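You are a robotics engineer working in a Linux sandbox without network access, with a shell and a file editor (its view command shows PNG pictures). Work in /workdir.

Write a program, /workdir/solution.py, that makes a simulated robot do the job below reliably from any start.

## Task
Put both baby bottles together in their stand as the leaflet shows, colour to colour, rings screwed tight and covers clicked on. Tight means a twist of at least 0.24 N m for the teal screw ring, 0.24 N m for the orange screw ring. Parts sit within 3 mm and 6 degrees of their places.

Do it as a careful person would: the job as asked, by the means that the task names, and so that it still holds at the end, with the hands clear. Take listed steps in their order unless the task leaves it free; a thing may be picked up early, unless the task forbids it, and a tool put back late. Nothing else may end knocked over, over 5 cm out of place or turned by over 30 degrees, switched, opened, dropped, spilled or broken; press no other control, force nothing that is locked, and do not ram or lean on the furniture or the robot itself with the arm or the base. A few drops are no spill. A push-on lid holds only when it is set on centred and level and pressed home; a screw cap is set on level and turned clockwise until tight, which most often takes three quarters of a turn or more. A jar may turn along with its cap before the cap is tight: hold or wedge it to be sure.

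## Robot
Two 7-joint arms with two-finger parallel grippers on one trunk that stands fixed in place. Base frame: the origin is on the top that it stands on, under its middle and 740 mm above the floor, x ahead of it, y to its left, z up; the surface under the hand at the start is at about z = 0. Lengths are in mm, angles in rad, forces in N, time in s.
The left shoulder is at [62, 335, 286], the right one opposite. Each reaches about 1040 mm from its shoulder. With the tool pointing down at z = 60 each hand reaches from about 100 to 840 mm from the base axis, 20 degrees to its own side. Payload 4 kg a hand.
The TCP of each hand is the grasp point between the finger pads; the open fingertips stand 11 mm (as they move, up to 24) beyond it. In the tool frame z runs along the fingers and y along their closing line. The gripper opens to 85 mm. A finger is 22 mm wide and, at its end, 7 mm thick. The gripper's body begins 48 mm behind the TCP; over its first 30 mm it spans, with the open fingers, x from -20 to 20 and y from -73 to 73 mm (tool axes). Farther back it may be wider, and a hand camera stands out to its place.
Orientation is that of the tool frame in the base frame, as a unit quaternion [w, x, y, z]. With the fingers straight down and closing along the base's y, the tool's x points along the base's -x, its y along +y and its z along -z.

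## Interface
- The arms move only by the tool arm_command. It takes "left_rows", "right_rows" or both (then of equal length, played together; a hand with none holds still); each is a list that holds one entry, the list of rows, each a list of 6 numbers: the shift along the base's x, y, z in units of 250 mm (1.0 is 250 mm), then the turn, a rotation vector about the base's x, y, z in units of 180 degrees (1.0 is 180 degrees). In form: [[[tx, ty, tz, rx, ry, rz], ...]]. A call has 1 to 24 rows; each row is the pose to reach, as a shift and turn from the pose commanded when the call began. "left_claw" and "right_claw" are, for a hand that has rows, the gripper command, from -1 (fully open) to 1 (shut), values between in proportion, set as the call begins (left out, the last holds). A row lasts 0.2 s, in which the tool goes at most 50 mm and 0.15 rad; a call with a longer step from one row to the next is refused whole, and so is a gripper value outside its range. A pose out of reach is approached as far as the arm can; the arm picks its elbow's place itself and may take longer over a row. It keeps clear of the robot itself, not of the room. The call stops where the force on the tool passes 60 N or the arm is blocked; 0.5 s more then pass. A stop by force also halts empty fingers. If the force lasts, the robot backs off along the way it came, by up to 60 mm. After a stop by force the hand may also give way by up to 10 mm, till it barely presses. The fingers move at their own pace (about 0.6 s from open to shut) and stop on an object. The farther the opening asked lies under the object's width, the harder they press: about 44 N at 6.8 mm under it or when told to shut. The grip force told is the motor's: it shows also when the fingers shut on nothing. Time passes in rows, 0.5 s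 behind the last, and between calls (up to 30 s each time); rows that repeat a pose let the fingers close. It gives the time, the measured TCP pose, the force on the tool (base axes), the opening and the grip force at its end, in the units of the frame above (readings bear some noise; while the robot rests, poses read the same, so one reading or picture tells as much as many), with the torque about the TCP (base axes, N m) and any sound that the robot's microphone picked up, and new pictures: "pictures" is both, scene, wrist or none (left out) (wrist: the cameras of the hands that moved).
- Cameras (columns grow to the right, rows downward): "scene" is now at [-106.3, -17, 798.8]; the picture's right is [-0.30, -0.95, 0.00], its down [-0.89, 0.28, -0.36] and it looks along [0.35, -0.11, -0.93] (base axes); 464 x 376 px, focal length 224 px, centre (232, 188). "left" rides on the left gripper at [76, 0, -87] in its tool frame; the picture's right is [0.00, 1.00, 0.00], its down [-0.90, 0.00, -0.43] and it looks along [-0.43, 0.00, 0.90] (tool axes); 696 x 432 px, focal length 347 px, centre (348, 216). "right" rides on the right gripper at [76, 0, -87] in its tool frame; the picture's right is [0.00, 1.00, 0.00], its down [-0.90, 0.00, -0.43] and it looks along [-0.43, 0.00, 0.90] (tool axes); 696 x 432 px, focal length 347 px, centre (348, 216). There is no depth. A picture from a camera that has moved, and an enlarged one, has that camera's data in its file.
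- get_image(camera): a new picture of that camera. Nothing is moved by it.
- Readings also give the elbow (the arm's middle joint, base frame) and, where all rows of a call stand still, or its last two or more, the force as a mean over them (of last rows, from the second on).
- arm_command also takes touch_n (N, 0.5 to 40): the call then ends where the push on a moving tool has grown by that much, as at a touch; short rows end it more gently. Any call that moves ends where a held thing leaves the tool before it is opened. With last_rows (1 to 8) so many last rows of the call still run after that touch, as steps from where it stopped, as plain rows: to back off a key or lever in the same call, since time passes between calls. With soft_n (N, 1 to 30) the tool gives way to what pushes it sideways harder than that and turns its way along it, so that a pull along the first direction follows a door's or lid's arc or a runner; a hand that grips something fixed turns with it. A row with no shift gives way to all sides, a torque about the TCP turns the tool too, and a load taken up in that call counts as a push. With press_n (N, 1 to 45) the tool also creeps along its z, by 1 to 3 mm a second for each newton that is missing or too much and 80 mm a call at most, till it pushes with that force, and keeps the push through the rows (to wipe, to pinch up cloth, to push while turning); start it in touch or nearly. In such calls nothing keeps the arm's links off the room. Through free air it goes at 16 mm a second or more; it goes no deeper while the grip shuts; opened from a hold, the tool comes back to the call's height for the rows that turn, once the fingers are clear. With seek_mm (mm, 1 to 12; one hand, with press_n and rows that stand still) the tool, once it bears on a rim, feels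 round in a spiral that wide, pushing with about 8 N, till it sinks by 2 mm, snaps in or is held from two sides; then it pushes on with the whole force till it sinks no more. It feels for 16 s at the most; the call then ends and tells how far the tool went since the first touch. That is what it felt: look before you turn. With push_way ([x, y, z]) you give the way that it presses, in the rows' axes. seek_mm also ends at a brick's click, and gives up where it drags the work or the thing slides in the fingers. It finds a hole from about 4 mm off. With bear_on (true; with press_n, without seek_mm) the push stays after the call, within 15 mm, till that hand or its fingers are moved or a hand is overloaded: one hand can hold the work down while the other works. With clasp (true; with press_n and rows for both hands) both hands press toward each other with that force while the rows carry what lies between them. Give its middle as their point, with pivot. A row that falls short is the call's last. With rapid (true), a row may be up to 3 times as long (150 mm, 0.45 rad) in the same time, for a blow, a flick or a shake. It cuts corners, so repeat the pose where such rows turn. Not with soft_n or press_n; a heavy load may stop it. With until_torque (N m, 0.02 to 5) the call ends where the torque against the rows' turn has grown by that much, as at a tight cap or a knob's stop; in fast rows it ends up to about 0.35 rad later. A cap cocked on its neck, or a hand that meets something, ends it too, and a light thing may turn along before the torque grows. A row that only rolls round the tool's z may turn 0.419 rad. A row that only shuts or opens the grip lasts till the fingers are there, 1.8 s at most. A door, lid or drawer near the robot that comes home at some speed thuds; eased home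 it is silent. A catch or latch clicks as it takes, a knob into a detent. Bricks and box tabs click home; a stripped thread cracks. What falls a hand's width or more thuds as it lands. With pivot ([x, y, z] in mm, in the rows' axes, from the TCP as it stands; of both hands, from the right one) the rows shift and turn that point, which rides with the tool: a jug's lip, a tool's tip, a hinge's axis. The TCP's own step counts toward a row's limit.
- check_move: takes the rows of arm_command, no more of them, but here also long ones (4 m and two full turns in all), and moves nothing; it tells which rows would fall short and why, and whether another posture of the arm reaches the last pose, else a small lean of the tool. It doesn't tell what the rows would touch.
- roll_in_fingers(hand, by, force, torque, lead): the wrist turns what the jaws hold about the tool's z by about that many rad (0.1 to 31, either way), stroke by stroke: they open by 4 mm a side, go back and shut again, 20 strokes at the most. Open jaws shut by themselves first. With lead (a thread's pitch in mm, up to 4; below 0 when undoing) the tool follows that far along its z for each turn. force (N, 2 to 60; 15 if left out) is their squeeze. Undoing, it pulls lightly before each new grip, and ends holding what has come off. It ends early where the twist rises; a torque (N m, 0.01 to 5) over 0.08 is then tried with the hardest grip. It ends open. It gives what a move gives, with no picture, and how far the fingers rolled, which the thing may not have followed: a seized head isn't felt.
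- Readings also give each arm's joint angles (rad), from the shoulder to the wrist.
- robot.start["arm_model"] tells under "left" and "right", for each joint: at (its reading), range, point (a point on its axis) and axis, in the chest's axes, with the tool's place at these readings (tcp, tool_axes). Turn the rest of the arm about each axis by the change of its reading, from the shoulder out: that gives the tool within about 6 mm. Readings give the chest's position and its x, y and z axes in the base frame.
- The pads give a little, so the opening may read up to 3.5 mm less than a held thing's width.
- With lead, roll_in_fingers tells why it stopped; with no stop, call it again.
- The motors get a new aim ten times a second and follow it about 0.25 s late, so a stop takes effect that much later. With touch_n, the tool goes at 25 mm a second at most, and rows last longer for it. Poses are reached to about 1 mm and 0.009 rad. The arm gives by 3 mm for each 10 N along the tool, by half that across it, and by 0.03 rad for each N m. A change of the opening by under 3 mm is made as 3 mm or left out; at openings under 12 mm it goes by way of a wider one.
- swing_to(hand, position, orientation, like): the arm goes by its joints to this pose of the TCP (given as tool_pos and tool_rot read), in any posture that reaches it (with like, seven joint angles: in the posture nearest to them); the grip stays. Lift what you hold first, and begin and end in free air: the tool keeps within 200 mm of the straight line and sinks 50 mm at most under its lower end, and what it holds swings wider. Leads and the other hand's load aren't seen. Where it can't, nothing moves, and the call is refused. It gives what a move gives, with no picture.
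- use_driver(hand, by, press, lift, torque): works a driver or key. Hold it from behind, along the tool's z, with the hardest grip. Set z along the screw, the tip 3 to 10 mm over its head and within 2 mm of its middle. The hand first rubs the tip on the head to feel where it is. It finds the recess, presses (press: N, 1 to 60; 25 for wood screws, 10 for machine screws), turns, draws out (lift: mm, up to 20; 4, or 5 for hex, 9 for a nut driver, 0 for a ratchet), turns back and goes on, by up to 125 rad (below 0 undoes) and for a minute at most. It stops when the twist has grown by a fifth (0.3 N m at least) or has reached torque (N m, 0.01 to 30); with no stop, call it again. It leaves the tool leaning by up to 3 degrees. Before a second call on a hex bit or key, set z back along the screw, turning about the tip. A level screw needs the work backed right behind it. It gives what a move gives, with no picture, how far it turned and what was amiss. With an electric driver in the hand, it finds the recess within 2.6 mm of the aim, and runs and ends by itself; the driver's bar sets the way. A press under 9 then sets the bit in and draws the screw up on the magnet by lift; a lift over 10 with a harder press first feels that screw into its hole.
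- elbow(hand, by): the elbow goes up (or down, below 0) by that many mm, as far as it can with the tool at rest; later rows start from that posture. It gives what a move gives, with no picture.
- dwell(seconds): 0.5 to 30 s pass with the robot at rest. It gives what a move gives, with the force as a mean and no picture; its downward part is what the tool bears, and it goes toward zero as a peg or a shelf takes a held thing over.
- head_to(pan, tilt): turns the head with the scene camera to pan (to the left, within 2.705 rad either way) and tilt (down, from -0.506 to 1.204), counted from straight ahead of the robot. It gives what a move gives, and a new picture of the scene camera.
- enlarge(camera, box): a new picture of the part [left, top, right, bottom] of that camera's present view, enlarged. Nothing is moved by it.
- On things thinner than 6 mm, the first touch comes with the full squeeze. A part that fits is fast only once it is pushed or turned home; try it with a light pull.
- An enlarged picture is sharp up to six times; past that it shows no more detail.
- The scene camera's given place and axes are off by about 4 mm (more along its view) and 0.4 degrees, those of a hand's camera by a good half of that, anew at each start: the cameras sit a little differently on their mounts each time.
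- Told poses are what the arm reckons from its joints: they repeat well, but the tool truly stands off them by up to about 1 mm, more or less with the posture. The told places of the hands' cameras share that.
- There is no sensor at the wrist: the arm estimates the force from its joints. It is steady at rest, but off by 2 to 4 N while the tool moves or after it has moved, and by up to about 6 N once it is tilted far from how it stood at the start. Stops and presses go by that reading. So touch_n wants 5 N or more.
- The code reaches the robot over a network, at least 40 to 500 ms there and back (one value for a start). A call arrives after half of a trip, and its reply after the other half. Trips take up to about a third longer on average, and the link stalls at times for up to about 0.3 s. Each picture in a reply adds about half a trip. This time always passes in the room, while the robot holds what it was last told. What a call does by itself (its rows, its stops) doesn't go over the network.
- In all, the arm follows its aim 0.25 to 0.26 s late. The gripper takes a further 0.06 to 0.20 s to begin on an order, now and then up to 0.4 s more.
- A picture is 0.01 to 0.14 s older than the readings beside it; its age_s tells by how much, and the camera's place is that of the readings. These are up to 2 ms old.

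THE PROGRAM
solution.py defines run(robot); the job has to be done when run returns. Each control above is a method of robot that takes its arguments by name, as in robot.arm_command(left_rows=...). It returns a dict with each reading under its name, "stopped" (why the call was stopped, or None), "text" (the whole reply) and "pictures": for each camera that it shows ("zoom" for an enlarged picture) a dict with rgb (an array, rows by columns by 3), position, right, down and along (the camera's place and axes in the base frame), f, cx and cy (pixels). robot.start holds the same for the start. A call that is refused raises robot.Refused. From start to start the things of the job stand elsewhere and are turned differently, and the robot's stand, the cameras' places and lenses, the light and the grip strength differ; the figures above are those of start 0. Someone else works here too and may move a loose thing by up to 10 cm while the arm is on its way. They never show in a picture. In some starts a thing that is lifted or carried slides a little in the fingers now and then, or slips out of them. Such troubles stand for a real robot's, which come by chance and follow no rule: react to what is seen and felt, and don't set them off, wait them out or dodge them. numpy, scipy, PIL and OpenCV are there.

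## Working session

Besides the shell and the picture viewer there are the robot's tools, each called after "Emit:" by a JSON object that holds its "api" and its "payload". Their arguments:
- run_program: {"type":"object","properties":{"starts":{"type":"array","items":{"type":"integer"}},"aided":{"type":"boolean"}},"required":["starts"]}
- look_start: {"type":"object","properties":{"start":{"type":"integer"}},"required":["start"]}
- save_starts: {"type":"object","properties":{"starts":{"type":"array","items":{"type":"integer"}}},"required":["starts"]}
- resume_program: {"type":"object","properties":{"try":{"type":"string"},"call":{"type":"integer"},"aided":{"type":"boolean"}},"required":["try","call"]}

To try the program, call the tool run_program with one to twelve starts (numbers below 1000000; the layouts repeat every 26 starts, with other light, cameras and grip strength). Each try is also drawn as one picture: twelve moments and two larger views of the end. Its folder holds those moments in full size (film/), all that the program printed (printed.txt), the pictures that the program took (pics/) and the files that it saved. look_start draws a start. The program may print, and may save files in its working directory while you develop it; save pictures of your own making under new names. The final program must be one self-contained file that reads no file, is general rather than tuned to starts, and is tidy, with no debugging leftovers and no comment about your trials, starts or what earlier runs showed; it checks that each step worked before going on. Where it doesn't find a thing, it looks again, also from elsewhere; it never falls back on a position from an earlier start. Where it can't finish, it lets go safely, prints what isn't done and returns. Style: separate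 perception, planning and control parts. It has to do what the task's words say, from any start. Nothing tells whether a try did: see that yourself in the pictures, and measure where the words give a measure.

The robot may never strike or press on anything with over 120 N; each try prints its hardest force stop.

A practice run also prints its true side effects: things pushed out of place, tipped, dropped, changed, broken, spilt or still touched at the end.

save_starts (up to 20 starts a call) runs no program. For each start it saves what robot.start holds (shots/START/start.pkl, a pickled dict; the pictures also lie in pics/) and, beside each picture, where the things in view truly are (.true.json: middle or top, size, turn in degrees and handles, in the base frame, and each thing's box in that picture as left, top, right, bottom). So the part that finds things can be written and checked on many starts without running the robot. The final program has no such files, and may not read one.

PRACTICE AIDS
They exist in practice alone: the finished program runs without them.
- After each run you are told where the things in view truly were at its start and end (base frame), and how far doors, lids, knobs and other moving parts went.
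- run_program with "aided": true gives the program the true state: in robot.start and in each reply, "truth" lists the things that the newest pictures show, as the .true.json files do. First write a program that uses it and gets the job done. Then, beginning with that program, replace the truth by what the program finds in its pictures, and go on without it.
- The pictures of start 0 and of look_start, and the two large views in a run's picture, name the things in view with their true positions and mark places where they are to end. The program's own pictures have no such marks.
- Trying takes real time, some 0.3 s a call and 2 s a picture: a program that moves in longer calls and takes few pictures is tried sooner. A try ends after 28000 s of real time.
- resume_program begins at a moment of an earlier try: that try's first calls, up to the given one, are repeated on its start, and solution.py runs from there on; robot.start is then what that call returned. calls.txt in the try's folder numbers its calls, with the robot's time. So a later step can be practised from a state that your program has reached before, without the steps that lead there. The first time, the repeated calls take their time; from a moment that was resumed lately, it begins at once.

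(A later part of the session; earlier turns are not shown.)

```bash
cd /workdir; sed -n 341,640p src/d_planning.py; cat src/e_control.py
```

```text
        self.arms, self.world, self.postures = arms, world, postures
        self.rng = np.random.default_rng(1)
        self.failed = set()  # keys of grasps that the robot could not carry out

    def other(self, side):
        return next(name for name in self.arms if name != side)

    def space(self, side, other_q=None, **kinds):
        other = self.other(side)
        other_q = self.postures(other) if other_q is None else other_q
        return Space(self.arms[side], self.world, self.arms[other], other_q, **kinds)

    def free_space(self, side, **kinds):
        """The space of an arm while the other one rests."""
        return self.space(side, self.rest(self.other(side)), **kinds)

    def rest(self, side):
        """A raised posture that is out of the other arm's way and out of the head camera's view."""
        arm = self.arms[side]
        q = np.array([[swing, 0.05, 0, 0.9, 0, 0.5, 0] for swing in (0, 0.3, -0.3, 0.6, -0.6)]) * arm.signs
        centres, radii = arm.balls(q, hand_balls(85))
        gaps = [Wall(normal, offset, 0, 0).gaps(centres[:, 4:], radii[4:])
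                for normal, offset, walled in self.world.edges if walled]
        q = q[np.argmax(np.min(gaps + [np.full(len(q), 30)], axis=0))]
        q[6] = self.postures(side)[6]
        return q

    def effort(self, side, q):
        return 0.35 * np.abs(q - self.postures(side)).max(axis=-1)

    def lookouts(self, side, point, stand_off, before=()):
        """Postures in which a hand points at a place on the table, with their costs, the best first.

        Its camera should have a clear sight of the place, and from another side than from the points in before."""
        space, point = self.free_space(side), point * (1, 1, 0)
        spins, leans = (grid.ravel() for grid in np.meshgrid(SPINS, (0, 0.45, -0.45, 0.9)))
        tools = frame(point) @ turn(Z, spins) @ turn(Y, leans) @ DOWN @ frame(-stand_off * Z)
        index, cost, (q,) = space.options(tools, hand_balls(85), [[]])
        rays = unit(apply(tools[index], CAMERA[None]) - point)
        sight = point + 15 * Z + rays * np.arange(45, 200, 20)[:, None]
        cost = cost + self.effort(side, q) + (2 if before else 20) * np.abs(leans[index])
        cost += 3 * np.any([solid.gaps(sight, np.full(sight.shape[1], 10)) < 0 for solid in space.solids], axis=0)
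        for eye in before:
            cost += 15 * np.maximum(0, 0.7 - np.arccos(np.minimum(1, rays[:, 0] @ unit(eye - point))))
        return sorted(zip(cost, q), key=lambda option: option[0])

    def lookout(self, point, before=()):
        """An arm and a posture in which its camera has a place on the table well in view, or None."""
        found = [(cost, side, q) for side in self.arms for cost, q in self.lookouts(side, point, 250, before)[:1]]
        return min(found, key=lambda option: option[0])[1:] if found else None

    def roll_overs(self, side):
        """Crisp things, each with postures in which the hand points at it and which differ by a roll of the wrist."""
        found, space = [], self.free_space(side)
        for thing in self.world.all("ring") + self.world.all("teat"):
            for cost, q in self.lookouts(side, thing.middle(), 145)[:1]:
                rolled = np.c_[np.tile(q[:6], (21, 1)), np.linspace(2, -2, 21) * (1 if q[6] > 0 else -1)]
                if space.spare(rolled, hand_balls(85)).min() > 12:
                    found.append((cost + 100 * (thing.kind != "ring"), thing, rolled[::10]))
        return [option[1:] for option in sorted(found, key=lambda option: option[0])]

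    def ways_to_grip(self, part):
        """Groups of grasps from which the part can be mounted; within a group they differ by a spin about its axis."""
        fit = FITTINGS[part.kind]
        for rank, lean in enumerate(fit.leans):
            tools = np.array([pinch(fit.grip_at, fit.width, lean, spin, fit.depth) for spin in SPINS])
            level = np.abs((part.pose @ tools)[:, 2, 1])
            yield lean, tools, np.linalg.inv(tools[0]), 0.45 * rank + 6 * level, fit.width + 20, fit.squeeze

    def ways_to_fetch(self, part):
        """Groups of grasps that are only good for moving a tipped part over the table. A lying vent is taken by its
        tube, which the closing fingers swing into line; all else by its belly."""
        if part.kind == "vent" and abs(tilt_of(part.pose) - RESTS["vent"][0]) < 0.02:
            skews, heading = np.linspace(-1, 1, 15), np.arctan2(part.pose[1, 2], part.pose[0, 2])
            tube = np.linalg.inv(part.pose) @ frame(apply(part.pose, 40 * Z[None])[0] * (1, 1, 0))
            for lean, spin in [(0, 0), (0.5, 0)] + [(lean, np.pi) for lean in (0, 0.5, 0.8, 1.0, 1.12)]:
                tools = tube @ [pinch(2, 7, lean, heading + spin + skew) for skew in skews]
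                yield (lean, spin), tools, np.linalg.inv(tools[len(skews) // 2]), 1 + lean + 4 * np.abs(skews), 48, 2
        elif tilt_of(part.pose) > 0.1:
            height, width = BELLIES[part.kind]
            for lean in np.outer((0.8, 1.2, 1.6, 2.0, 2.4, 2.8), (1, -1)).ravel():
                tools = frame(height * Z) @ turn(Z, SPINS) @ turn(Y, lean) @ DOWN @ frame((7 - finger_tip(width)) * Z)
                axes = (part.pose @ tools)[:, 2]
                costs = 3 + axes[:, 2] + 6 * np.abs(axes[:, 1])
                yield ("belly", lean), tools, np.linalg.inv(tools[0]), costs, width + 16, width - 5

    def pushes(self, part):
        """The shifts of a part over the table by which it meets nothing, with their costs, the best first."""
        points, found = np.concatenate(part.pieces())[::4], []
        solids = self.free_space("left", absent=[part]).solids[1:]
        for shift in circle(45, 0, count=12):
            swept = points + np.linspace(0, 1, 5)[:, None, None] * shift
            gaps = np.min([solid.gaps(swept, np.zeros(len(points))) for solid in solids], axis=0)
            end = part.middle() + shift
            reach = min(np.linalg.norm((end - arm.shoulder)[:2]) for arm in self.arms.values())
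            on_table = all(end @ normal < offset - 40 for normal, offset, _ in self.world.edges)
            if on_table and gaps.min() > min(2, gaps[0] - 1):
                found.append((abs(reach - 450) / 20 - min(gaps[-1], 50) / 15 + self.rng.random(), shift))
        return sorted(found, key=lambda option: option[0])

    def nudge(self, part):
        """For a part that no grasp reaches: a push with the shut fingers toward a handier place, or None."""
        spins, leans = (grid.ravel() for grid in np.meshgrid(SPINS, (0, 0.5, 0.9, 1.1)))
        pokes = np.array([pinch(max(3, part.middle()[2] - 10), 0, lean, spin) for spin, lean in zip(spins, leans)])
        hand, points = hand_balls(0), np.concatenate(part.pieces()) - part.middle()
        for _, shift in self.pushes(part):
            way, found = unit(shift), []
            behind = (points[np.abs(points @ np.cross(way, Z)) < 15] @ way).min(initial=-10) - 18
            tools, stroke = frame((part.middle() + behind * way) * (1, 1, 0)) @ pokes, shift + 10 * way
            for side in self.arms:
                space = self.free_space(side)
                fits = np.all([space.hand_fits(backed(tools, back), hand) for back in (0, 20, 45)], axis=0)
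                index, cost, (hover, _) = self.free_space(side, absent=[part]).options(
                    tools, hand, [[(backed(tools, HOVER), hand)], [(moved(tools, stroke), hand)]])
                found += [Grasp(side, np.linalg.inv(part.pose) @ tools[i], None, 0, 0, q, cost=c + leans[i],
                                key=(part, side, tuple(shift), i), shove=stroke)
                          for i, c, q in zip(index, cost, hover) if fits[i]]
            if found := [grasp for grasp in found if grasp.key not in self.failed]:
                return min(found, key=lambda grasp: grasp.cost)
        return None

    def picks(self, side, part, ways, count=40):
        """For each group of grasps, those that the arm can reach and lift from, the best first."""
        space = self.free_space(side, close=[part] + self.world.mounted(part.well or ""))
        for name, tools, hold, costs, opening, squeeze in ways:
            world_tools, hand = part.pose @ tools, hand_balls(opening)
            for lift in (max(110, 50 + FITTINGS[part.kind].entry), 60)[:1 if part.well else 2]:
                index, cost, (hover, lifted) = space.options(
                    world_tools, hand, [[(backed(world_tools, HOVER), hand)], [(moved(world_tools, lift * Z), hand)]])
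                if len(index):
                    break
            cost = cost + costs[index] + self.effort(side, hover)
            grasps = [Grasp(side, tools[index[i]], hold, opening, squeeze, hover[i], lifted[i], lift, cost[i],
                            (part, side, name, index[i])) for i in np.argsort(cost)]
            grasps = [grasp for grasp in grasps if grasp.key not in self.failed][:count]
            if grasps:
                yield grasps

    def places(self, side, part, hold, goal, entry, well=None):
        """Ways to set a held part down at the goal, turned at will about the vertical.

        Gives the tool poses, their costs and the postures from which the hand looks before it goes down."""
        space = self.free_space(side, close=self.world.mounted(well or ""), absent=[part])
        width = FITTINGS[part.kind].width
        hand, loaded = hand_balls(width + 14), hand_balls(width, Thing(part.kind, hold))
        tools = frame(goal[:3, 3]) @ turn(Z, SPINS) @ frame(ORIGIN, goal[:3, :3]) @ np.linalg.inv(hold)
        above = moved(tools, (entry + 12) * Z)
        index, cost, (look,) = space.options(tools, hand, [[(above, hand), (backed(above, HOVER), loaded)]])
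        return tools[index], cost, look

    def mountings(self, side, part, hold, well):
        seat = self.world.seat(part.kind, well)
        goal = release_pose(seat, part.kind, hold)
        return self.places(side, part, hold, goal, FITTINGS[part.kind].entry - distance(goal, seat), well)

    def direct(self, part, well):
        """The best grasp with which one arm can both take the part and mount it, or None."""
        best = None
        for side in self.arms:
            idle = 0.8 * (np.abs(self.postures(side) - self.rest(side)).max() < 0.2)
            ways = (way for way in self.ways_to_grip(part) if not best or way[3].min() + idle < best.cost - 1)
            for grasps in self.picks(side, part, ways):
                _, costs, looks = self.mountings(side, part, grasps[0].hold, well)
                for grasp in grasps if len(costs) else ():
                    grasp.cost += idle + (costs + 0.35 * np.abs(looks - grasp.lifted).max(axis=1)).min()
                    best = grasp if not best or grasp.cost < best.cost else best
        return best

    def free_spots(self, part, side):
        """Clear places on the table for the part, the handiest first."""
        spots = np.array([(x, y, 0.0) for x in range(120, 800, 30) for y in range(-600, 601, 30)])
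        solids = self.free_space(side, absent=[part]).solids[1:]
        clear = np.min([solid.gaps(spots[:, None] + 20 * Z, np.zeros(1)) for solid in solids]
                       + [offset - spots @ normal - 40 for normal, offset, _ in self.world.edges], axis=0)
        reach = np.array([np.linalg.norm((spots - arm.shoulder)[:, :2], axis=1) for arm in self.arms.values()])
        cost = np.abs(reach - 430).max(axis=0) / 100 + np.maximum(0, 110 - clear) / 15 + self.rng.random(len(spots))
        cost += np.maximum(0, 300 - np.minimum(np.linalg.norm(spots, axis=1), reach.min(axis=0))) / 30
        return spots[clear > 60][np.argsort(cost[clear > 60])]

    def set_down(self, side, part, hold, well=None):
        """A place on the table for a held part; with a well, one from which it can be mounted there.

        Gives the tool pose and the posture above it, or None."""
        width = FITTINGS[part.kind].width
        pads = np.concatenate(gripper_pieces(width)[:2] + gripper_pieces(width + 14)[:2])
        for lying in lays(part.kind, hold):
            middle = replace(part, pose=lying).middle() * (1, 1, 0)
            tips = (apply(lying @ np.linalg.inv(hold), pads[:, :3])[:, 2] - pads[:, 3]).min()
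            for spot in self.free_spots(part, side)[:8]:
                goal = moved(lying, spot - middle + np.clip(1 - tips, 0, 12) * Z)
                pivot = frame(np.linalg.inv(goal)[:3] @ np.r_[spot, 1])
                tools, costs, looks = self.places(side, part, hold @ pivot, goal @ pivot, 30)
                for i in np.argsort(costs + self.effort(side, looks))[:12:4]:
                    before, part.pose = part.pose, tools[i] @ hold
                    good = not well or self.direct(part, well)
                    part.pose = before
                    if good:
                        return tools[i], looks[i]
        return None

    def relay(self, part, well):
        """A grasp with which the part can be moved to a handier place, or None."""
        ways = list(self.ways_to_grip(part)) + list(self.ways_to_fetch(part))
        grasps = [group[0] for side in self.arms for group in self.picks(side, part, ways)]
        for grasp in sorted(grasps, key=lambda grasp: grasp.cost)[:10]:
            if self.set_down(grasp.side, part, grasp.hold, well):
                return grasp
        return None

    def slide(self, thing, shift):
        """A grasp with which an upright thing is slid over the table by the shift, or None."""
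        ways = list(self.ways_to_grip(thing))
        grasps = [group[0] for side in self.arms for group in self.picks(side, thing, ways)]
        for grasp in sorted(grasps, key=lambda grasp: grasp.cost):
            space, tool = self.free_space(grasp.side, absent=[thing]), (thing.pose @ grasp.tool)[None]
            hand = hand_balls(grasp.opening, Thing(thing.kind, np.linalg.inv(moved(tool[0], -Z)) @ thing.pose))
            there = moved(tool, shift)
            if len(space.options(tool, hand, [[(there, hand), (backed(there, HOVER), hand)]])[0]):
                return replace(grasp, shove=shift + 0.5 * Z)
        return None

    def make_room(self, part, well):
        """A neighbour that keeps the hands from a part, with a grasp that slides it aside a little; or None."""
        def takeable():
            return self.direct(part, well) or self.relay(part, well)

        others = [thing for thing in self.world.things if thing is not part and thing.kind in FITTINGS
                  and not thing.well and thing.home is None and tilt_of(thing.pose) < 0.1]
        for thing in sorted(others, key=lambda thing: distance(thing.pose, part.pose))[:3]:
            home, shifts = thing.pose, circle(40, 0, count=8)
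            thing.pose = moved(home, 2000 * Z)
            grasp = takeable()
            if grasp:
                way = (part.pose @ grasp.tool)[:3, 2]
                off_line = np.abs(np.cross(home[:3, 3] + shifts - part.middle(), way)[:, 2])
            for shift in shifts[np.argsort(-off_line)[:5]] if grasp else ():
                thing.pose = moved(home, shift)
                good, thing.pose = takeable(), home
                slide = good and self.slide(thing, shift)
                if slide:
                    return slide, thing
            thing.pose = home
        return None

    def from_above(self, thing, height, width, opening, leans):
        """The ways to bring the fingertips straight down to a height on a mounted thing, the best first.

        Gives the side, the tool pose and the posture above it."""
        hand, found = hand_balls(opening), []
        for lean, lift in ((lean, lift) for lift in (50, 25, 12) for lean in leans):
            tools = frame(thing.pose[:3, 3]) @ np.array([pinch(height, width, lean, spin) for spin in SPINS])
            for side in self.arms:
                space = self.free_space(side, close=self.world.mounted(thing.well))
                index, cost, (above,) = space.options(tools, hand, [[(moved(tools, lift * Z), hand)]])
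                cost = cost + self.effort(side, above) + 3 * lean - lift / 25
                found += zip(cost, [side] * len(index), tools[index], above)
        return [option[1:] for option in sorted(found, key=lambda option: option[0])]

    def free_roll(self, side, q, well):
        """How far the wrist can roll from q, against the clock and with it, as seen from above."""
        arm, angles = self.arms[side], np.arange(0, 5.6, 0.1)
        space = self.free_space(side, close=self.world.mounted(well))
        clockwise = -np.sign(arm.forward(q)[2][0, 6, 2])
        free = []
        for way in (-clockwise, clockwise):
            rolled = q + np.outer(way * angles, np.eye(7)[6])
            spare = space.spare(rolled, hand_balls(64))
            good = (spare > min(0, spare[0] - 2)) & (np.abs(rolled[:, 6]) < max(2.65, abs(q[6]) + 0.01))
            free.append(angles[max(0, np.argmin(np.r_[good, False]) - 1)])
        return free

    def reaches(self, side, space, thing, leans, tools, sweep):
        """Ways in to grasps of a mounted thing, from which the hand can also turn it clockwise by the sweep."""
        centre, hand = frame(thing.pose[:3, 3]), hand_balls(70)
        tools = centre @ (turn(Z, SPINS) @ tools[:, None]).reshape(-1, 4, 4)
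        near = backed(tools, 62)
        far, swept = moved(near, 50 * Z), centre @ turn(Z, -sweep) @ np.linalg.inv(centre) @ tools
        ways = [[], [(swept, hand)], [(near, hand), (far, hand)]]
        index, cost, (there, _, outside) = space.options(tools, hand, ways)
        cost = cost + self.effort(side, outside) + 1.5 * np.abs(np.repeat(leans, len(SPINS)) - leans[0])[index]
        return [Reach(side, [far[i], near[i], tools[i]], *rest) for i, *rest in zip(index, outside, there, cost)]

    def twisting(self, bottle, ring):
        """Ways for one hand to hold a mounted bottle from the side, and for the other to twist its ring; or None."""
        fit, stack = FITTINGS["ring"], self.world.mounted(ring.well)
        flat, steep = (1.5, 1.3, 1.1, 0.9, -1.1, -0.9), (0, 0.4, -0.4, 0.8, 1.2)
        on_bottle = frame(56 * Z) @ turn(Y, flat) @ DOWN @ frame(-6 * Z)
        on_ring = np.array([pinch(fit.grip_at, fit.width, lean) for lean in steep])
        holds = [hold for side in self.arms
                 for hold in self.reaches(side, self.free_space(side, close=[bottle]), bottle, flat, on_bottle, 0)]
        pairs, tried = [], []
        for hold in sorted(holds, key=lambda hold: hold.cost + self.rng.random()):
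            if not any(hold.side == other.side and np.allclose(hold.poses[0], other.poses[0]) for other in tried):
                tried.append(hold)
                side = self.other(hold.side)
                twists = self.reaches(side, self.space(side, hold.there, close=stack), ring, steep, on_ring, SWEEP)
                pairs += [(hold, twist) for twist in twists]
            if pairs and len(tried) >= 4:
                break
        return min(pairs, key=lambda pair: pair[0].cost + pair[1].cost + 0.5 * self.rng.random(), default=None)
# ======================================================================================================================
# Control
# ======================================================================================================================


class Trouble(Exception):
    """A step did not work out. The job looks again and goes on from what it sees."""


class Refusal(Trouble):
    """The robot did not take a call on, and nothing has moved."""


class Link:
    """The robot's controls, with its latest readings and what its microphone picked up."""

    def __init__(self, robot):
        self.robot, self.readings, self.heard = robot, dict(robot.start), []

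    def call(self, control, **arguments):
        try:
            reply = getattr(self.robot, control)(**arguments)
        except self.robot.Refused as refusal:
            raise Refusal(f"{control} was refused: {refusal}") from refusal
        self.readings.update(reply)
        self.heard += [str(reply["heard"])] if reply.get("heard") else []
        return reply

    def picture(self, camera, window=None):
        if window is None:
            return self.call("get_image", camera=camera)["pictures"][camera]
        return self.call("enlarge", camera=camera, box=[int(edge) for edge in window])["pictures"]["zoom"]


class Hand:
    """Moves one arm and its fingers."""

    def __init__(self, link, side, arm):
        self.link, self.side, self.arm = link, side, arm
        self.load = None  # the thing in the fingers
        self.hold = None  # its pose in the tool frame

    def reading(self, name):
        return np.array(self.link.readings[f"{self.side}_{name}"], float)

    @property
    def pose(self):
        return frame(self.reading("tool_pos"), Rotation.from_quat(np.roll(self.reading("tool_rot"), -1)).as_matrix())

    @property
    def joints(self):
        return self.reading("joint angles")

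    @property
    def width(self):
        return float(self.reading("width"))

    @property
    def grips(self):
        return self.reading("grip_force") > 1.5 and self.width > 3

    def balls(self):
        return hand_balls(self.width, self.load and Thing(self.load.kind, self.hold))

    def command(self, shifts, turns, **options):
        """Plays rows of shifts and rotation vectors. Gives why they were stopped, or None."""
        rows = np.c_[np.asarray(shifts) / 250, np.asarray(turns) / np.pi].tolist()
        reply = self.link.call("arm_command", **{f"{self.side}_rows": [rows]}, **options)
        return reply["stopped"] if "touch_n" in options else self.checked(reply)

    def checked(self, reply):
        stopped = reply["stopped"]
        if stopped and self.load and "left the tool" in stopped:
            raise Trouble(f"the {self.load} slipped out of the {self.side} hand")
        return stopped

    def glide(self, goal, step=30, touch=None):
        """Moves the tool in a straight line. With touch it ends early at that force, and says whether it did."""
        shift = goal[:3, 3] - self.pose[:3, 3]
        twist = Rotation.from_matrix(goal[:3, :3] @ self.pose[:3, :3].T).as_rotvec()
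        count = int(max(np.linalg.norm(shift) / step, np.linalg.norm(twist) / 0.14)) + 1
        share = np.minimum(np.arange(1, min(count, 23) + 2) / count, 1)[:, None]
        stopped = self.command(share * shift, share * twist, **({"touch_n": touch} if touch else {}))
        if stopped and touch and "as much as was asked" in stopped:
            return True
        if stopped and "left the tool" not in stopped:
            raise Trouble(stopped)
        if stopped or count > 23 or 5 < distance(self.pose, goal) < 0.5 * np.linalg.norm(shift):
            return self.glide(goal, step, touch)
        if distance(self.pose, goal) > 5:
            raise Trouble(f"the {self.side} hand fell short by {distance(self.pose, goal):.0f} mm")
        return False

    def settle(self, goal):
        """Moves to a pose and takes out what is left of the error."""
        for _ in range(2):
            if distance(self.pose, goal) > 0.5 or np.abs(self.pose - goal)[:3, :3].max() > 0.01:
                self.glide(goal)

    def swing(self, q, halvings=4):
        """Goes to a posture by the joints. A swing that is refused is made in two."""
        goal = self.arm.forward(q)[0][0]
        orientation = np.roll(Rotation.from_matrix(goal[:3, :3]).as_quat(), 1)
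        try:
            stopped = self.checked(self.link.call("swing_to", hand=self.side, position=goal[:3, 3].tolist(),
                                                  orientation=orientation.tolist(), like=q.tolist()))
        except Refusal:
            if not halvings:
                raise
            self.swing((self.joints + q) / 2, halvings - 1)
            return self.swing(q, halvings - 1)
        if stopped or distance(self.pose, goal) > 15:
            raise Trouble(stopped or f"the {self.side} arm did not arrive")

    def grip(self, opening):
        """Drives the fingers to an opening, and waits until they stand."""
        for _ in range(3):
            before = self.width
            self.command(np.zeros((3, 3)), np.zeros((3, 3)), **{f"{self.side}_claw": float(1 - opening / 42.5)})
            if abs(self.width - opening) < 0.5 or abs(self.width - before) < 0.4:
                break

    def press(self, force, rows=5):
        return self.command(np.zeros((rows, 3)), np.zeros((rows, 3)), press_n=force, push_way=[0, 0, -1])

    def screw(self, angle, force, centre):
        """Turns the tool clockwise about the vertical through centre while it presses down."""
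        count = int(angle / 0.14) + 1
        share = np.arange(1, count + 1)[:, None] / count
        drift = np.clip((centre - self.pose[:3, 3]) * (1, 1, 0), -2, 2)
        return self.command(np.minimum(3 * share, 1) * drift, -share * angle * Z, press_n=force)

    def twist(self, angle, centre):
        """Turns the tool clockwise by a small angle about the vertical through centre."""
        return self.command([ORIGIN], [-angle * Z], pivot=((centre - self.pose[:3, 3]) * (1, 1, 0)).tolist())

    def torque(self, count):
        """The mean of some readings at rest of the clockwise torque on the tool, as seen from above."""
        return -np.mean([self.link.call("dwell", seconds=0.5)[f"{self.side}_torque"][2] for _ in range(count)])

    def ease_off(self, force):
        """Rises after a press, which leaves the arm's aim below the tool."""
        self.command([(6 + 0.8 * force) * Z] * 2, np.zeros((2, 3)))
```

```bash
cd /workdir; cat src/f_job.py
```

```text
# ======================================================================================================================
# The job
# ======================================================================================================================

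TIGHT = 0.24  # N m
ATTEMPTS = 8


def aimed(tool, hold, goal):
    """The tool pose, turned as little as need be, that brings a held part's origin and axis to those of the goal."""
    rot = rot_between((tool @ hold)[:3, 2], goal[:3, 2]) @ tool[:3, :3]
    return frame(goal[:3, 3] - rot @ hold[:3, 3], rot)


class Job:
    def __init__(self, robot):
        self.link, self.world = Link(robot), World()
        self.eyes = Eyes(self.world)
        chest = robot.start["chest position"]
        arms = {side: ArmModel(joints, chest) for side, joints in robot.start["arm_model"].items()}
        self.hands = {side: Hand(self.link, side, arm) for side, arm in arms.items()}
        self.planner = Planner(arms, self.world, lambda side: self.hands[side].joints)
        self.vain_searches = 0

    def run(self):
        if self.attempt(self.survey):
            self.assemble()
        for holder in self.world.all("holder"):
            self.attempt(self.slide_home, holder)
        for hand in self.hands.values():
            self.recover(hand)
            self.attempt(self.park, hand)
        left = [f"the {kind} of the {well} bottle" for kind, well in self.world.open_steps()]
        print("Not done: " + ", ".join(left) if left else "Both bottles are put together.")

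    def report(self, text):
        print(f"{self.link.readings['clock']:.0f} s: {text}")

    def attempt(self, action, *arguments):
        try:
            action(*arguments)
            return True
        except Exception as trouble:
            if not isinstance(trouble, Trouble): DEBUG('CRASH', __import__('traceback').format_exc())
            self.report(trouble)
            return False

    def assemble(self):
        tried = []
        while (steps := self.world.open_steps()) and tried.count(steps[0]) < ATTEMPTS and self.vain_searches < 2:
            tried.append(steps[0])
            if not self.attempt(self.step, *steps[0]):
                self.world.upset = True
                for hand in self.hands.values():
                    self.recover(hand)

    def step(self, kind, well):
        self.search(kind, well)
        part = next((thing for thing in self.world.mounted(well) if thing.kind == kind), None)
        if not part or not self.seated(part):
            part = self.bring(kind, well, part)
        if kind == "ring":
            if part.pose[2, 3] > RING_TIGHT + 2:
                self.screw(part)
            self.tighten(part)
        if kind == "cover":
            self.click(part)
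        part.done = True
        self.report(f"the {kind} of the {well} bottle is in place")

    # ---- Looking

    def robot_pieces(self, hands=True):
        arms = [hand.arm.pieces(hand.joints) for hand in self.hands.values()]
        return MAST_PIECES + [piece for arm in arms for piece in (arm if hands else arm[:-4])]

    def look(self, hand):
        """A view from a hand's camera, in which the hand's load is measured anew."""
        picture = self.link.picture(hand.side)
        view = self.eyes.hand_view(picture, self.robot_pieces(hands=False), hand.side, hand.pose, hand.width)
        if hand.load:
            hand.load.pose = hand.pose @ hand.hold
            if not hand.grips or not self.eyes.in_hand(view, hand.load, hand.pose, hand.width):
                raise Trouble(f"the {hand.load} has slipped in or out of the {hand.side} hand")
            hand.hold = np.linalg.inv(hand.pose) @ hand.load.pose
        return view

    def overview(self):
        """Goes over the table with the head's camera. Gives its view."""
        for hand in self.hands.values():
            self.park(hand)
        view = View(self.link.picture("scene"), self.robot_pieces())
        if not self.world.all("stand"):
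            self.eyes.room(view)
        tiles = [self.link.picture("scene", window) for window in windows(view, self.world.table)]
        view = View(mosaic(tiles), view.robot)
        self.eyes.review(view)
        return view

    def look_at(self, place, views=None):
        """Looks at a place with a hand's camera. The view is added to those given, and taken from another side."""
        views = [] if views is None else views
        lookout = self.planner.lookout(place, [view.eye for view in views])
        if lookout:
            self.go(self.hands[lookout[0]], lookout[1])
            views.append(self.look(self.hands[lookout[0]]))
            self.eyes.review(views[-1])

    def all_over(self, start):
        """Places that cover the table, the nearest to a start first."""
        places = apply(self.world.table.pose, box((-450, -150, 150, 450), (-260, 0, 260), (0,)))
        return sorted(places, key=lambda place: np.linalg.norm(place - start))

    def survey(self):
        self.eyes.room(View(self.link.readings["pictures"]["scene"], self.robot_pieces()))
        self.overview()
        for place in self.all_over(500 * X):
            if self.world.missing():
                self.attempt(self.look_at, place)
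        for hand in self.hands.values():
            any(self.attempt(self.calibrate, hand, *option) for option in self.planner.roll_overs(hand.side))
        self.attempt(self.search)
        self.search("stand")
        self.look_at(self.world.all("stand")[0].middle())

    def calibrate(self, hand, thing, postures):
        views, tools = [], []
        for q in postures:
            self.go(hand, q)
            views.append(self.look(hand))
            tools.append(hand.pose)
        self.eyes.review(views[0])
        if not self.eyes.calibrate(hand.side, thing, views, tools):
            raise Trouble(f"the {hand.side} camera's views of the {thing} do not agree")

    def search(self, kind=None, well=None):
        """Seeks what is missing where it was last. What a step needs is also sought where the head's camera shows its
        colour, and then everywhere."""
        def needed(thing):
            wanted = thing.kind == kind and thing.colour in (None, well) and not self.world.loose(kind, well)
            return wanted or thing.kind == "stand" or kind is None

        def places(thing):
            yield thing.middle()
            if needed(thing):
                top = TableMap(self.overview(), self.world.table, self.world.things)
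                yield from top.spots(model(thing.kind, thing.colour))[:4]
                yield from self.all_over(thing.middle())

        sought = []
        while missing := [thing for thing in self.world.missing() if sought.count(thing) <= 2 * needed(thing)]:
            sought.append(thing := min(missing, key=lambda thing: thing.kind != "stand"))
            if not any(self.examine(thing, place) for place in places(thing)) and needed(thing):
                self.vain_searches += 1
                raise Trouble(f"the {thing} is not to be found")
        if any(map(needed, self.world.missing())):
            raise Trouble("things keep going missing")

    def examine(self, thing, place):
        """Seeks a lost thing round a place from three sides, and once more where its colour showed."""
        for _ in range(2):
            views = []
            for _ in range(3):
                if place is not None and thing in self.world.lost:
                    self.attempt(self.look_at, place, views)
            sought = thing in self.world.lost and thing.kind in ORDER and len(views) > 1
            place = self.eyes.examine(views, thing, place) if sought else None
        return thing not in self.world.lost

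    def check_stand(self, hand, well):
        """Measures a well and what it holds from where a hand is."""
        if not self.eyes.on_stand(self.look(hand), well):
            raise Trouble(f"the stand or the top of its {well} bottle is not where it was")

    # ---- Moving about

    def travel(self, hand, q):
        space = self.planner.space(hand.side)
        way = space.path(hand.joints, q, hand.balls(), self.planner.rng)
        if not way:
            raise Trouble(f"no free path for the {hand.side} arm")
        for posture in way:
            hand.swing(posture)

    def park(self, hand):
        rest = self.planner.rest(hand.side)
        if np.abs(hand.joints - rest).max() > 0.15:
            self.travel(hand, rest)

    def go(self, hand, q):
        """Travels to a posture once the other arm is out of the way."""
        self.park(self.hands[self.planner.other(hand.side)])
        self.travel(hand, q)

    def clear_way(self, hand, goal, close):
        """Whether the tool can go straight to the goal."""
        space = self.planner.space(hand.side, close=close)
        return np.isfinite(space.track(hand.joints[None], hand.pose[None], goal[None], hand_balls(hand.width))[1][0])

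    def withdraw(self, hand):
        """Takes a hand and its load out from among the things, straight up or back along its fingers."""
        balls = hand.balls()
        rise = min(130, 170 - (apply(hand.pose, balls[:, :3])[:, 2] - balls[:, 3]).min())
        goals = np.array([moved(hand.pose, rise * Z), moved(hand.pose, 0.75 * rise * Z), moved(hand.pose, rise / 2 * Z),
                          backed(hand.pose, 60), moved(hand.pose, rise / 4 * Z)])
        q, miss = hand.arm.follow(np.tile(hand.joints, (len(goals), 1)), goals, 8)
        clear = self.planner.space(hand.side, close=self.world.things).spare(q, hand_balls(hand.width)) > 0
        if rise > 20:
            hand.glide(goals[np.argmax(2 * ((miss < 2) & (hand.arm.room(q) > 0.03)) + clear)], step=15)

    def recover(self, hand):
        """Frees a hand after trouble: what it still holds goes back on the table."""
        for _ in range(3):
            if hand.load and hand.grips:
                self.attempt(self.withdraw, hand)
                self.attempt(self.put_down, hand)
        if hand.load and hand.grips:
            self.attempt(hand.glide, moved(hand.pose, -hand.pose[2, 3] * Z), 10, 6)
        if hand.load or hand.width < 60:
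            if hand.load:
                hand.load.pose = hand.pose @ hand.hold
                self.world.lose(hand.load)
            hand.load = None
            self.attempt(hand.grip, min(85, hand.width + 16))
        self.attempt(self.withdraw, hand)

    # ---- Taking and setting down

    def bring(self, kind, well, part=None):
        """Mounts a part, by way of a handier place on the table if no one grasp will do."""
        for _ in range(6):
            self.search(kind, well)
            candidates = [part] if part and part.well else self.world.loose(kind, well)
            grasps = [(self.planner.direct(thing, well), thing) for thing in candidates]
            direct = sorted((pair for pair in grasps if pair[0]), key=lambda pair: pair[0].cost)
            grasp, thing = direct[0] if direct else (self.planner.relay(candidates[0], well), candidates[0])
            if not grasp and not self.planner.failed:
                grasp, thing = self.planner.make_room(thing, well) or (None, thing)
            if not grasp and not (grasp := self.planner.nudge(thing)):
                self.planner.failed.clear()
                self.doubt(thing)
                raise Trouble(f"no way to take the {thing}")
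            hand = self.hands[grasp.side]
            if self.take(hand, thing, grasp):
                if direct and hand.width < grasp.squeeze + 10 and self.mount(hand, well):
                    return thing
                self.put_down(hand, well)
        raise Trouble(f"the {kind} has not reached its place yet")

    def take(self, hand, part, grasp):
        """Grips and lifts a part. Gives False, with nothing touched, if it is not as the grasp was planned for."""
        planned = part.pose @ grasp.tool
        self.planner.failed.add(grasp.key)
        hand.grip(grasp.opening)
        self.go(hand, grasp.posture)
        for stand_off in (HOVER / 2, 0):
            view = self.look(hand)
            seen = part in self.eyes.review(view) or (part.well and self.eyes.set_on(view, part))
            tool = part.pose @ grasp.tool
            elsewhere = np.abs(tool - planned)[:3, :3].max() > 0.3 or distance(tool, planned) > (30 if stand_off else 8)
            if seen and elsewhere:
                self.planner.failed.discard(grasp.key)
            if not seen or elsewhere or not self.clear_way(hand, tool, [part] + self.world.mounted(part.well or "")):
                DEBUG('take off', part, seen, elsewhere)
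                self.doubt(part)
                hand.glide(backed(hand.pose, 0 if stand_off else HOVER / 2))
                return False
            planned = tool
            if hand.glide(backed(tool, stand_off), step=20 if stand_off else 5, touch=None if stand_off else 9):
                self.doubt(part)
                raise Trouble(f"the hand met something on its way to the {part}")
        hand.settle(tool)
        if grasp.shove is not None:
            part.home = part.pose[:3, 3]
            hand.grip(grasp.squeeze)
            hand.glide(moved(tool, grasp.shove), step=4, touch=9)
            hand.grip(grasp.opening)
            part.pose, part.doubt = moved(part.pose, (hand.pose - tool)[:3, 3] * (1, 1, 0)), UNKNOWN
            hand.glide(backed(hand.pose, HOVER), step=15)
            self.doubt(part)
            self.eyes.review(self.look(hand))
            return False
        hand.grip(grasp.squeeze)
        if not hand.grips:
            self.doubt(part)
            raise Trouble(f"the fingers missed the {part}")
        hand.load, hand.hold, part.well = part, grasp.hold, None
        self.world.things.remove(part)
        self.planner.failed.discard(grasp.key)
        self.link.heard.clear()
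        hand.glide(moved(hand.pose, grasp.lift * Z), step=15)
        self.look(hand)
        return True

    def mount(self, hand, well):
        """Sets the held part on its bottle. Gives False, still holding it, if it cannot be done with this hold."""
        part, entry = hand.load, FITTINGS[hand.load.kind].entry

        def aim(height):
            """The tool pose that holds the part so high over its seat, or no lower than where it is let go."""
            seat = self.world.seat(part.kind, well)
            lowest = distance(release_pose(seat, part.kind, hand.hold), seat)
            return aimed(hand.pose, hand.hold, moved(seat, max(height, lowest) * Z))

        for _ in range(3):
            tools, costs, looks = self.planner.mountings(hand.side, part, hand.hold, well)
            if not len(tools):
                return False
            best = np.argmin(costs + self.planner.effort(hand.side, looks))
            self.go(hand, looks[best])
            self.check_stand(hand, well)
            if distance(aim(0), tools[best]) < 25 and self.clear_way(hand, aim(entry + 12), self.world.mounted(well)):
                break
        else:
            return False
        if not any(self.lower(hand, well, aim) for _ in range(2)):
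            return False
        self.let_go(hand)
        part.pose, part.well, part.doubt = self.world.seat(part.kind, well), well, 1.5**2 * np.eye(2)
        hand.glide(moved(hand.pose, 35 * Z), step=15)
        if not self.eyes.set_on(self.look(hand), part):
            self.world.lose(part)
        hand.glide(moved(hand.pose, 25 * Z), step=20)
        if not self.seated(part):
            raise Trouble(f"the {part} does not sit right")
        return True

    def lower(self, hand, well, aim):
        """Lowers the held part onto its seat, with looks on the way. Where it is blocked, lifts it and gives False."""
        part, fit = hand.load, FITTINGS[hand.load.kind]

        def sinks():
            hand.glide(moved(aim(0), -0.7 * Z), step=5 if part.kind == "vent" else 3, touch=6)
            DEBUG('lower', part, (hand.pose - aim(0))[:3, 3].round(1), hand.reading('ft_force'), hand.width, hand.reading('grip_force'))
            return hand.pose[2, 3] < aim(0)[2, 3] + 4

        for height in (fit.entry + 12, min(fit.entry + 6, 24))[:1 if part.kind == "vent" else 2]:
            if hand.glide(aim(height), step=15 if height > fit.entry else 5, touch=9 if height < fit.entry else None):
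                break
            self.check_stand(hand, well)
            hand.settle(aim(height))
        else:
            if sinks():
                return True
            if part.kind in SOFT and hand.pose[2, 3] < aim(14)[2, 3]:
                hand.grip(fit.width - 0.6)  # squeezed out of round, it jams
                if sinks():
                    return True
                hand.grip(fit.squeeze)
        hand.glide(moved(hand.pose, (aim(fit.entry + 12) - hand.pose)[2, 3] * Z), step=10)
        return False

    def put_down(self, hand, well=None):
        part = hand.load
        found = well and self.planner.set_down(hand.side, part, hand.hold, well)
        found = found or self.planner.set_down(hand.side, part, hand.hold)
        if not found:
            raise Trouble(f"no place to set the {part} down")
        tool, posture = found
        goal = tool @ hand.hold
        self.go(hand, posture)
        self.eyes.review(self.look(hand))
        tool = aimed(hand.pose, hand.hold, goal)
        hand.glide(moved(tool, 42 * Z))
        if not self.clear_way(hand, moved(tool, 3 * Z), []):
            raise Trouble(f"the place for the {part} is not clear")
        hand.glide(tool, step=5, touch=6)
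        self.let_go(hand)
        part.pose, part.doubt = resting(part.kind, part.pose), UNKNOWN
        hand.glide(moved(hand.pose, 42 * Z), step=15)
        hand.glide(backed(hand.pose, HOVER))
        self.doubt(part)
        self.eyes.review(self.look(hand))

    def doubt(self, part):
        """Has a loose part looked at from all sides before it is taken again, if it may have tipped."""
        if self.world.upset and part.kind in ORDER and part in self.world.things and not part.well:
            self.world.lose(part)

    def slide_home(self, thing):
        grasp = thing.home is not None and self.planner.slide(thing, thing.home - thing.pose[:3, 3])
        if grasp:
            self.take(self.hands[grasp.side], thing, grasp)

    def let_go(self, hand):
        hand.load.pose = hand.pose @ hand.hold
        hand.grip(max(hand.width, FITTINGS[hand.load.kind].width) + 14)
        self.world.things.append(hand.load)
        hand.load = None

    def seated(self, part):
        """Whether a part, as last seen, sits on what lies under it."""
        if not part.well:
            return False
        under = [thing for thing in self.world.mounted(part.well) if ORDER.index(thing.kind) < ORDER.index(part.kind)]
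        centre = under[-1].pose[:3, 3] if under else self.world.well_place(part.well)
        height = part.pose[2, 3] - FITTINGS[part.kind].seat
        return np.linalg.norm((part.middle() - centre)[:2]) < 4 and tilt_of(part.pose) < 0.12 and -8 < height < 4

    # ---- Screwing and clicking

    def come_over(self, part, height, width, opening, leans=(0,)):
        """Brings a hand straight above a mounted part. Gives the hand, and its pose with the tips at the height."""
        for _ in range(3):
            options = self.planner.from_above(part, height, width, opening, leans)[:30]
            if not options:
                break
            if part.kind == "ring":
                rolls = [sum(self.planner.free_roll(side, q, part.well)) for side, _, q in options]
                options = [option for option, roll in zip(options, rolls) if roll > 0.8 * max(rolls)]
            side, tool, q = options[0]
            hand, before = self.hands[side], part.pose
            hand.grip(max(opening, 64))
            self.go(hand, q)
            self.check_stand(hand, part.well)
            if distance(part.pose, before) < 15:
                return hand, moved(tool, (part.pose - before)[:3, 3])
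        raise Trouble(f"no hand can come over the {part}")

    def roll(self, hand, angle, place):
        """Turns an open hand clockwise about the vertical, and brings it upright to the place."""
        heading = np.arctan2(-hand.pose[1, 0], -hand.pose[0, 0])
        for share in np.linspace(0, 1, int(abs(angle) / 2.8) + 2)[1:]:
            hand.glide(frame(place) @ turn(Z, heading - share * angle) @ DOWN)

    def screw(self, ring):
        """Runs a ring down its thread, stroke by stroke, with the fingertips pressing on its ledge."""
        hand, tool = self.come_over(ring, RING_LEDGE, 48.4, 64)
        if hand.glide(moved(tool, 4 * Z), step=5, touch=9):
            raise Trouble("the hand met something on its way to the ring")
        start, turned, sunk = ring.pose[2, 3], 0.0, 0.0
        needed = (start - RING_TIGHT) / LEAD + 1.5
        while turned < needed or (turned < 18 and ring.pose[2, 3] > RING_TIGHT + 1):
            back, forth = self.planner.free_roll(hand.side, hand.joints, ring.well)
            if back + forth < 0.5:
                raise Trouble("no room to turn the ring")
            place = tool[:3, 3] + (ring.pose[2, 3] - start) * Z
            stroke = min(back + forth, max(2, needed - turned + 0.1))
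            self.roll(hand, -back, place + 4 * Z)
            self.roll(hand, 0, place + 1.5 * Z)
            hand.grip(0)
            if not 44 < hand.width < 56:
                raise Trouble("the fingers missed the ring")
            stopped, height, count = hand.press(10), hand.pose[2, 3], int(stroke) + 1
            for _ in range(count):
                if not stopped:
                    stopped = hand.screw(stroke / count, 10 if turned < 2.5 else 20, place)
                    turned += stroke / count
            sunk += height - hand.pose[2, 3]
            ring.pose = frame([*ring.pose[:2, 3], np.clip(start - min(sunk, turned * LEAD), RING_TIGHT, start)])
            DEBUG('stroke', round(turned, 1), round(sunk, 1), round(height - place[2], 1), hand.width)
            hand.grip(62)
            hand.ease_off(20)
            if stopped:
                raise Trouble(stopped)
        self.withdraw(hand)
        if ring.pose[2, 3] > RING_TIGHT + 2:
            raise Trouble(f"the {ring} has not run down its thread")

    @contextmanager
    def around(self, reach, thing):
        """Has a hand stand open round a mounted thing, and takes it out again afterwards."""
        hand, before = self.hands[reach.side], thing.pose[:3, 3]
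        hand.grip(70)
        self.travel(hand, reach.outside)
        self.check_stand(hand, thing.well)
        if np.linalg.norm(thing.pose[:3, 3] - before) > 10:
            raise Trouble("the stand has been moved")
        far, near, tool = moved(np.array(reach.poses), (thing.pose[:3, 3] - before) * (1, 1, 0))
        try:
            hand.glide(near, step=20)
            if hand.glide(tool, step=5, touch=9):
                raise Trouble(f"the hand met something on its way to the {thing}")
            hand.settle(tool)
            yield hand
        finally:
            hand.grip(70)
            hand.glide(near, step=15)
            hand.glide(far)
            self.park(hand)

    def tighten(self, ring):
        """Twists a ring while the other hand holds the bottle and measures the twist."""
        bottle = self.world.mounted(ring.well)[0]
        reaches = self.planner.twisting(bottle, ring)
        if not reaches:
            raise Trouble(f"no way to hold the {bottle} and twist its ring")
        self.park(self.hands[reaches[1].side])
        with self.around(reaches[0], bottle) as holder:
            holder.grip(30)
            with self.around(reaches[1], ring) as turner:
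                start, idle = turner.pose, holder.torque(8)
                for stroke in range(6):
                    turner.grip(0)
                    if not (holder.grips and turner.grips):
                        raise Trouble(f"the hands missed the {bottle} or its ring")
                    for _ in range(4):
                        if turner.twist(SWEEP / 4, ring.pose[:3, 3]) or holder.torque(3) - idle > 2.2 * TIGHT:
                            break
                        DEBUG('   step', Rotation.from_matrix(turner.pose[:3, :3] @ start[:3, :3].T).as_rotvec().round(3), (turner.pose - start)[:3, 3].round(1), round(-holder.reading('torque')[2] - idle, 2), holder.width, turner.width)
                    twist = holder.torque(8) - idle
                    DEBUG('twist', round(twist, 2), round(idle, 2), holder.reading('torque'), turner.reading('torque'), holder.reading('grip_force'), turner.reading('grip_force'), holder.width, turner.width)
                    if twist > (1.7 if stroke < 3 else 1.4) * TIGHT:
                        return self.report(f"the {ring} took a twist of {twist:.2f} N m")
                    turner.grip(66)
                    turner.settle(start)
        ring.pose = moved(ring.pose, 3 * Z)
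        raise Trouble(f"the {ring} took only {twist:.2f} N m")

    def click(self, cover):
        """Presses a cover home with the shut fingers. Its snap and the height of its top tell that it is on."""
        hand, tool = self.come_over(cover, 47, 0, 0, (0, 0.25, 0.5))
        hand.grip(0)
        hand.glide(moved(tool, 10 * Z), step=20)
        hand.glide(moved(tool, -5 * Z), step=3, touch=6)
        hand.press(25, rows=8)
        top = cover.pose[2, 3] + 47 + (hand.pose - tool)[2, 3]
        hand.ease_off(25)
        self.withdraw(hand)
        DEBUG('click', top, self.link.heard)
        snapped = any("snap" in sound for sound in self.link.heard)
        if top > FITTINGS["cover"].seat + 47 + (3.5 if snapped else 1.5):
            cover.pose = frame([*cover.pose[:2, 3], top - 47])
            raise Trouble(f"the {cover} has not clicked home")


def run(robot):
    Job(robot).run()
```

```bash
cd /workdir; cp -r src dev/src_035; cd dev; cat ed.py; echo ----; cat t_carry.py; echo ----; cat t_exam.py; echo ----; cat cases.py; echo ---; cat t_ring.py; ls -la cases.pkl; grep -n "overlap(" ../src/*.py
```

```text
def edit(p,*pairs):
    p='/workdir/'+p; s=open(p).read()
    for a,b in pairs:
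        if isinstance(a,tuple):
            i=s.index(a[0]); j=s.index(a[1],i) if a[1] else len(s); s=s[:i]+b+s[j:]
        else:
            assert s.count(a)==1,(p,a,s.count(a)); s=s.replace(a,b)
    open(p,'w').write(s)
----
# paths of carried parts on logged states: nearness to open edges, height, swings, time
import sys
src=sys.argv[1]
exec(open('/workdir/dev/lib.py').read().replace('/workdir/src/',src+'/'))
import os
if not os.path.exists('/workdir/dev/carry.pkl'):
    C=[]
    for run in runs('034*')+runs('035*'):
        V=[pickle.load(open(f,'rb')) for f in sorted(glob.glob(f'/workdir/runs/{run}/view*.pkl'))]
        C+=[(run,i) for i,(a,b) in enumerate(zip(V,V[1:])) if a.get('load') and b.get('load') and a['where']=='take' and b['where'] in('mount','put_down')]
    pickle.dump(C,open('/workdir/dev/carry.pkl','wb'))
R=[]
for run,i in pickle.load(open('/workdir/dev/carry.pkl','rb')):
    a=load(run,i); b=pickle.load(open(f'/workdir/runs/{run}/view{i+1:03d}.pkl','rb')); w,e,v,h=state(a); A=arms_of(run); s=a['side']
    P=Planner(A,w,lambda k:a['Q'][k]); balls=hand_balls(a['width'],Thing(h.kind,a['hold'])); t0=time.time()
    way=P.space(s).path(a['Q'][s],b['Q'][s],balls,P.rng); dt=time.time()-t0
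    if not way: print('no path',run,i); continue
    way=[a['Q'][s]]+way; q=np.concatenate([np.linspace(x,y,12) for x,y in zip(way,way[1:])])
    p=apply(A[s].forward(q)[0]@a['hold'],Thing(h.kind,np.eye(4)).middle()[None])[:,0]
    edge=np.min([o-p@n for n,o,wl in w.edges if not wl],axis=0)
    R.append((edge.min(),min(edge[0],edge[-1]),edge[0],p[:,2].max(),len(way)-1,dt,np.abs(np.diff(way,axis=0)).max(axis=1).sum()))
R=np.array(R); print(len(R))
for k,name in enumerate('edge endedge startedge height swings cpu rad'.split()): print(name,np.percentile(R[:,k],[0,2,10,25,50,75,90,98,100]).round(1),'mean %.2f'%R[:,k].mean())
----
from t_hint import *
for i in list(range(len(C)))[int(sys.argv[1])::2]:
    x=C[i]; ds,w,e,views,thing=setup(x); w.lost=[thing]; SEEN.clear(); t0=time.time(); e.examine(views,thing,x['p'])
    c=thing.pose[:3,3]+thing.pose[:3,2]*H[x['kind']]/2; er=np.linalg.norm(c-x['p']); dt=abs(np.degrees(tilt_of(thing.pose))-x['tilt'])
    if thing in w.lost or er>3.5 or dt>4: print(i,x['kind'],x['tilt'],'LOST' if thing in w.lost else 'e%.0f dt%.0f'%(er,dt),str(SEEN[1:]).replace('np.float64','').replace('np.float32','')[:200],'%.0fs'%(time.time()-t0),flush=True)
    # negative: a kind that is not there (or is known)
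    k,c=[(k,c) for k in ORDER for c in COLOURS][(i*7)%10]
    w.things=[t for t in w.things if t is not thing]+([thing] if thing not in w.lost else [])
    if thing in w.lost or any(kind_of(t)[0]==k and not any(o.kind==k and np.linalg.norm(o.middle()-t['centre'])<45 for o in w.things) for d in ds for t in d['truth']): continue
    n=Thing(k,frame(x['p']),None if k in('vent','teat') else c); w.lost=[n]; SEEN.clear(); e.examine(views,n,x['p'])
    S=[s for s in SEEN if isinstance(s,tuple) and s[0].startswith('examine')]
    if n not in w.lost or any(s[2]>0.55 and s[3]>0.4 for s in S): print(i,'NEG',n,'ACCEPTED' if n not in w.lost else '',[(float(s[2]),float(s[3])) for s in S],flush=True)
----
# cases.py BATCH.. : finds dropped parts and the wrist views that show them at rest -> cases.pkl
from lib import *
def kind_of(t): 
    n=t['name']; return [k for s,k in (('leaflet','leaflet'),('stand','stand'),('holder','holder'),('vent','vent'),('teat','teat'),('ring','ring'),('cover','cover'),('star','bottle')) if s in n][0], ('teal' if 'teal' in n else 'orange' if 'orange' in n else None)
if __name__=='__main__':
  out=[]
  for run in [r for b in sys.argv[1:] for r in runs(b+'_*')]:
    first={}; groups={}
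    for i in range(count(run)):
        d=pickle.load(open(f'/workdir/runs/{run}/view{i:03d}.pkl','rb'))
        for t in d['truth'] or []:
            k,c=kind_of(t); p=np.array(t['centre'])
            if k in('leaflet','stand','holder'): continue
            if i<3: first.setdefault(k,[]).append(p); continue
            if 'side' not in d or not d['upset'] or any(np.linalg.norm(p-q)<6 for q in first.get(k,[])): continue
            if d['load'] and np.linalg.norm(p-d['tool'][:3,3])<90: continue
            if p[2]>55 and t['tilt']<8: continue
            eye=np.array(d['position']); r=np.linalg.norm(p-eye); loc=np.array([d['right'],d['down'],d['along']])@(p-eye); px=d['f']*loc[:2]/loc[2]+(d['cx'],d['cy'])
            if not(r<480 and 50<px[0]<646 and 40<px[1]<330): continue
            g=groups.setdefault(k,[]); m=[x for x in g if np.linalg.norm(x['p']-p)<1.5 and abs(x['tilt']-t['tilt'])<2]
            if not m: g.append(dict(run=run,kind=k,colour=c,p=p,tilt=t['tilt'],views=[])); m=g[-1:]
            m[0]['views'].append((i,unit(eye-p),r))
    for g in groups.values():
        for x in g:
            V=x['views']
            if len(V)<2: continue
            import itertools
            best=max(itertools.combinations(V[:14],min(3,len(V))),key=lambda c:sum(np.arccos(np.clip(a[1]@b[1],-1,1))**0.5 for a,b in itertools.combinations(c,2)))
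            x['spread']=max(np.degrees(np.arccos(np.clip(a[1]@b[1],-1,1))) for a,b in itertools.combinations(best,2)); x['views']=[v[0] for v in best]
            if x['spread']>20: out.append(x)
  pickle.dump(out,open('cases.pkl','wb'))
  for i,x in enumerate(out): print(i,x['run'][-3:],x['kind'],x['p'],x['tilt'],x['views'],'%.0f'%x['spread'])
---
from lib import *
run=sys.argv[1]; ns=list(map(int,sys.argv[2].split(','))); kind,col=sys.argv[3:5]; col=None if col=='-' else col
D=[load(run,n) for n in ns]; S=[state(d) for d in D]; w=S[-1][0]; views=[s[2] for s in S]
part=[t for t in w.lost if t.kind==kind and t.colour==col][0]
T=[t for d in D for t in d['truth'] if kind in t['name'] and (not col or col in t['name'])][0]; print(T)
spot=np.array(list(map(float,sys.argv[5].split(','))))
clear=[v.without(w.things,spot) for v in views]
ms=[identify(clear,part,spot,t) for t in RESTS[kind]]+[any_pose(clear,part,spot)]
for m in ms: print(round(m.worth(),2),replace(part,pose=m.pose).middle().round(1),m.pose[:3,2].round(2))
sheet([tile(d,v,[replace(part,pose=m.pose)],size=70,out=380) for m in (ms[1],ms[-1]) for d,v in zip(D,views)],3)
-rw-r--r-- 1 agent agent 7009 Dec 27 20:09 cases.pkl
../src/b_shapes.py:93:def overlap(thing, others):
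../src/c_perception.py:440:        return match if overlap(replace(thing, pose=match.pose), solid) < 8 else Match(match.pose, 0, 0)
```

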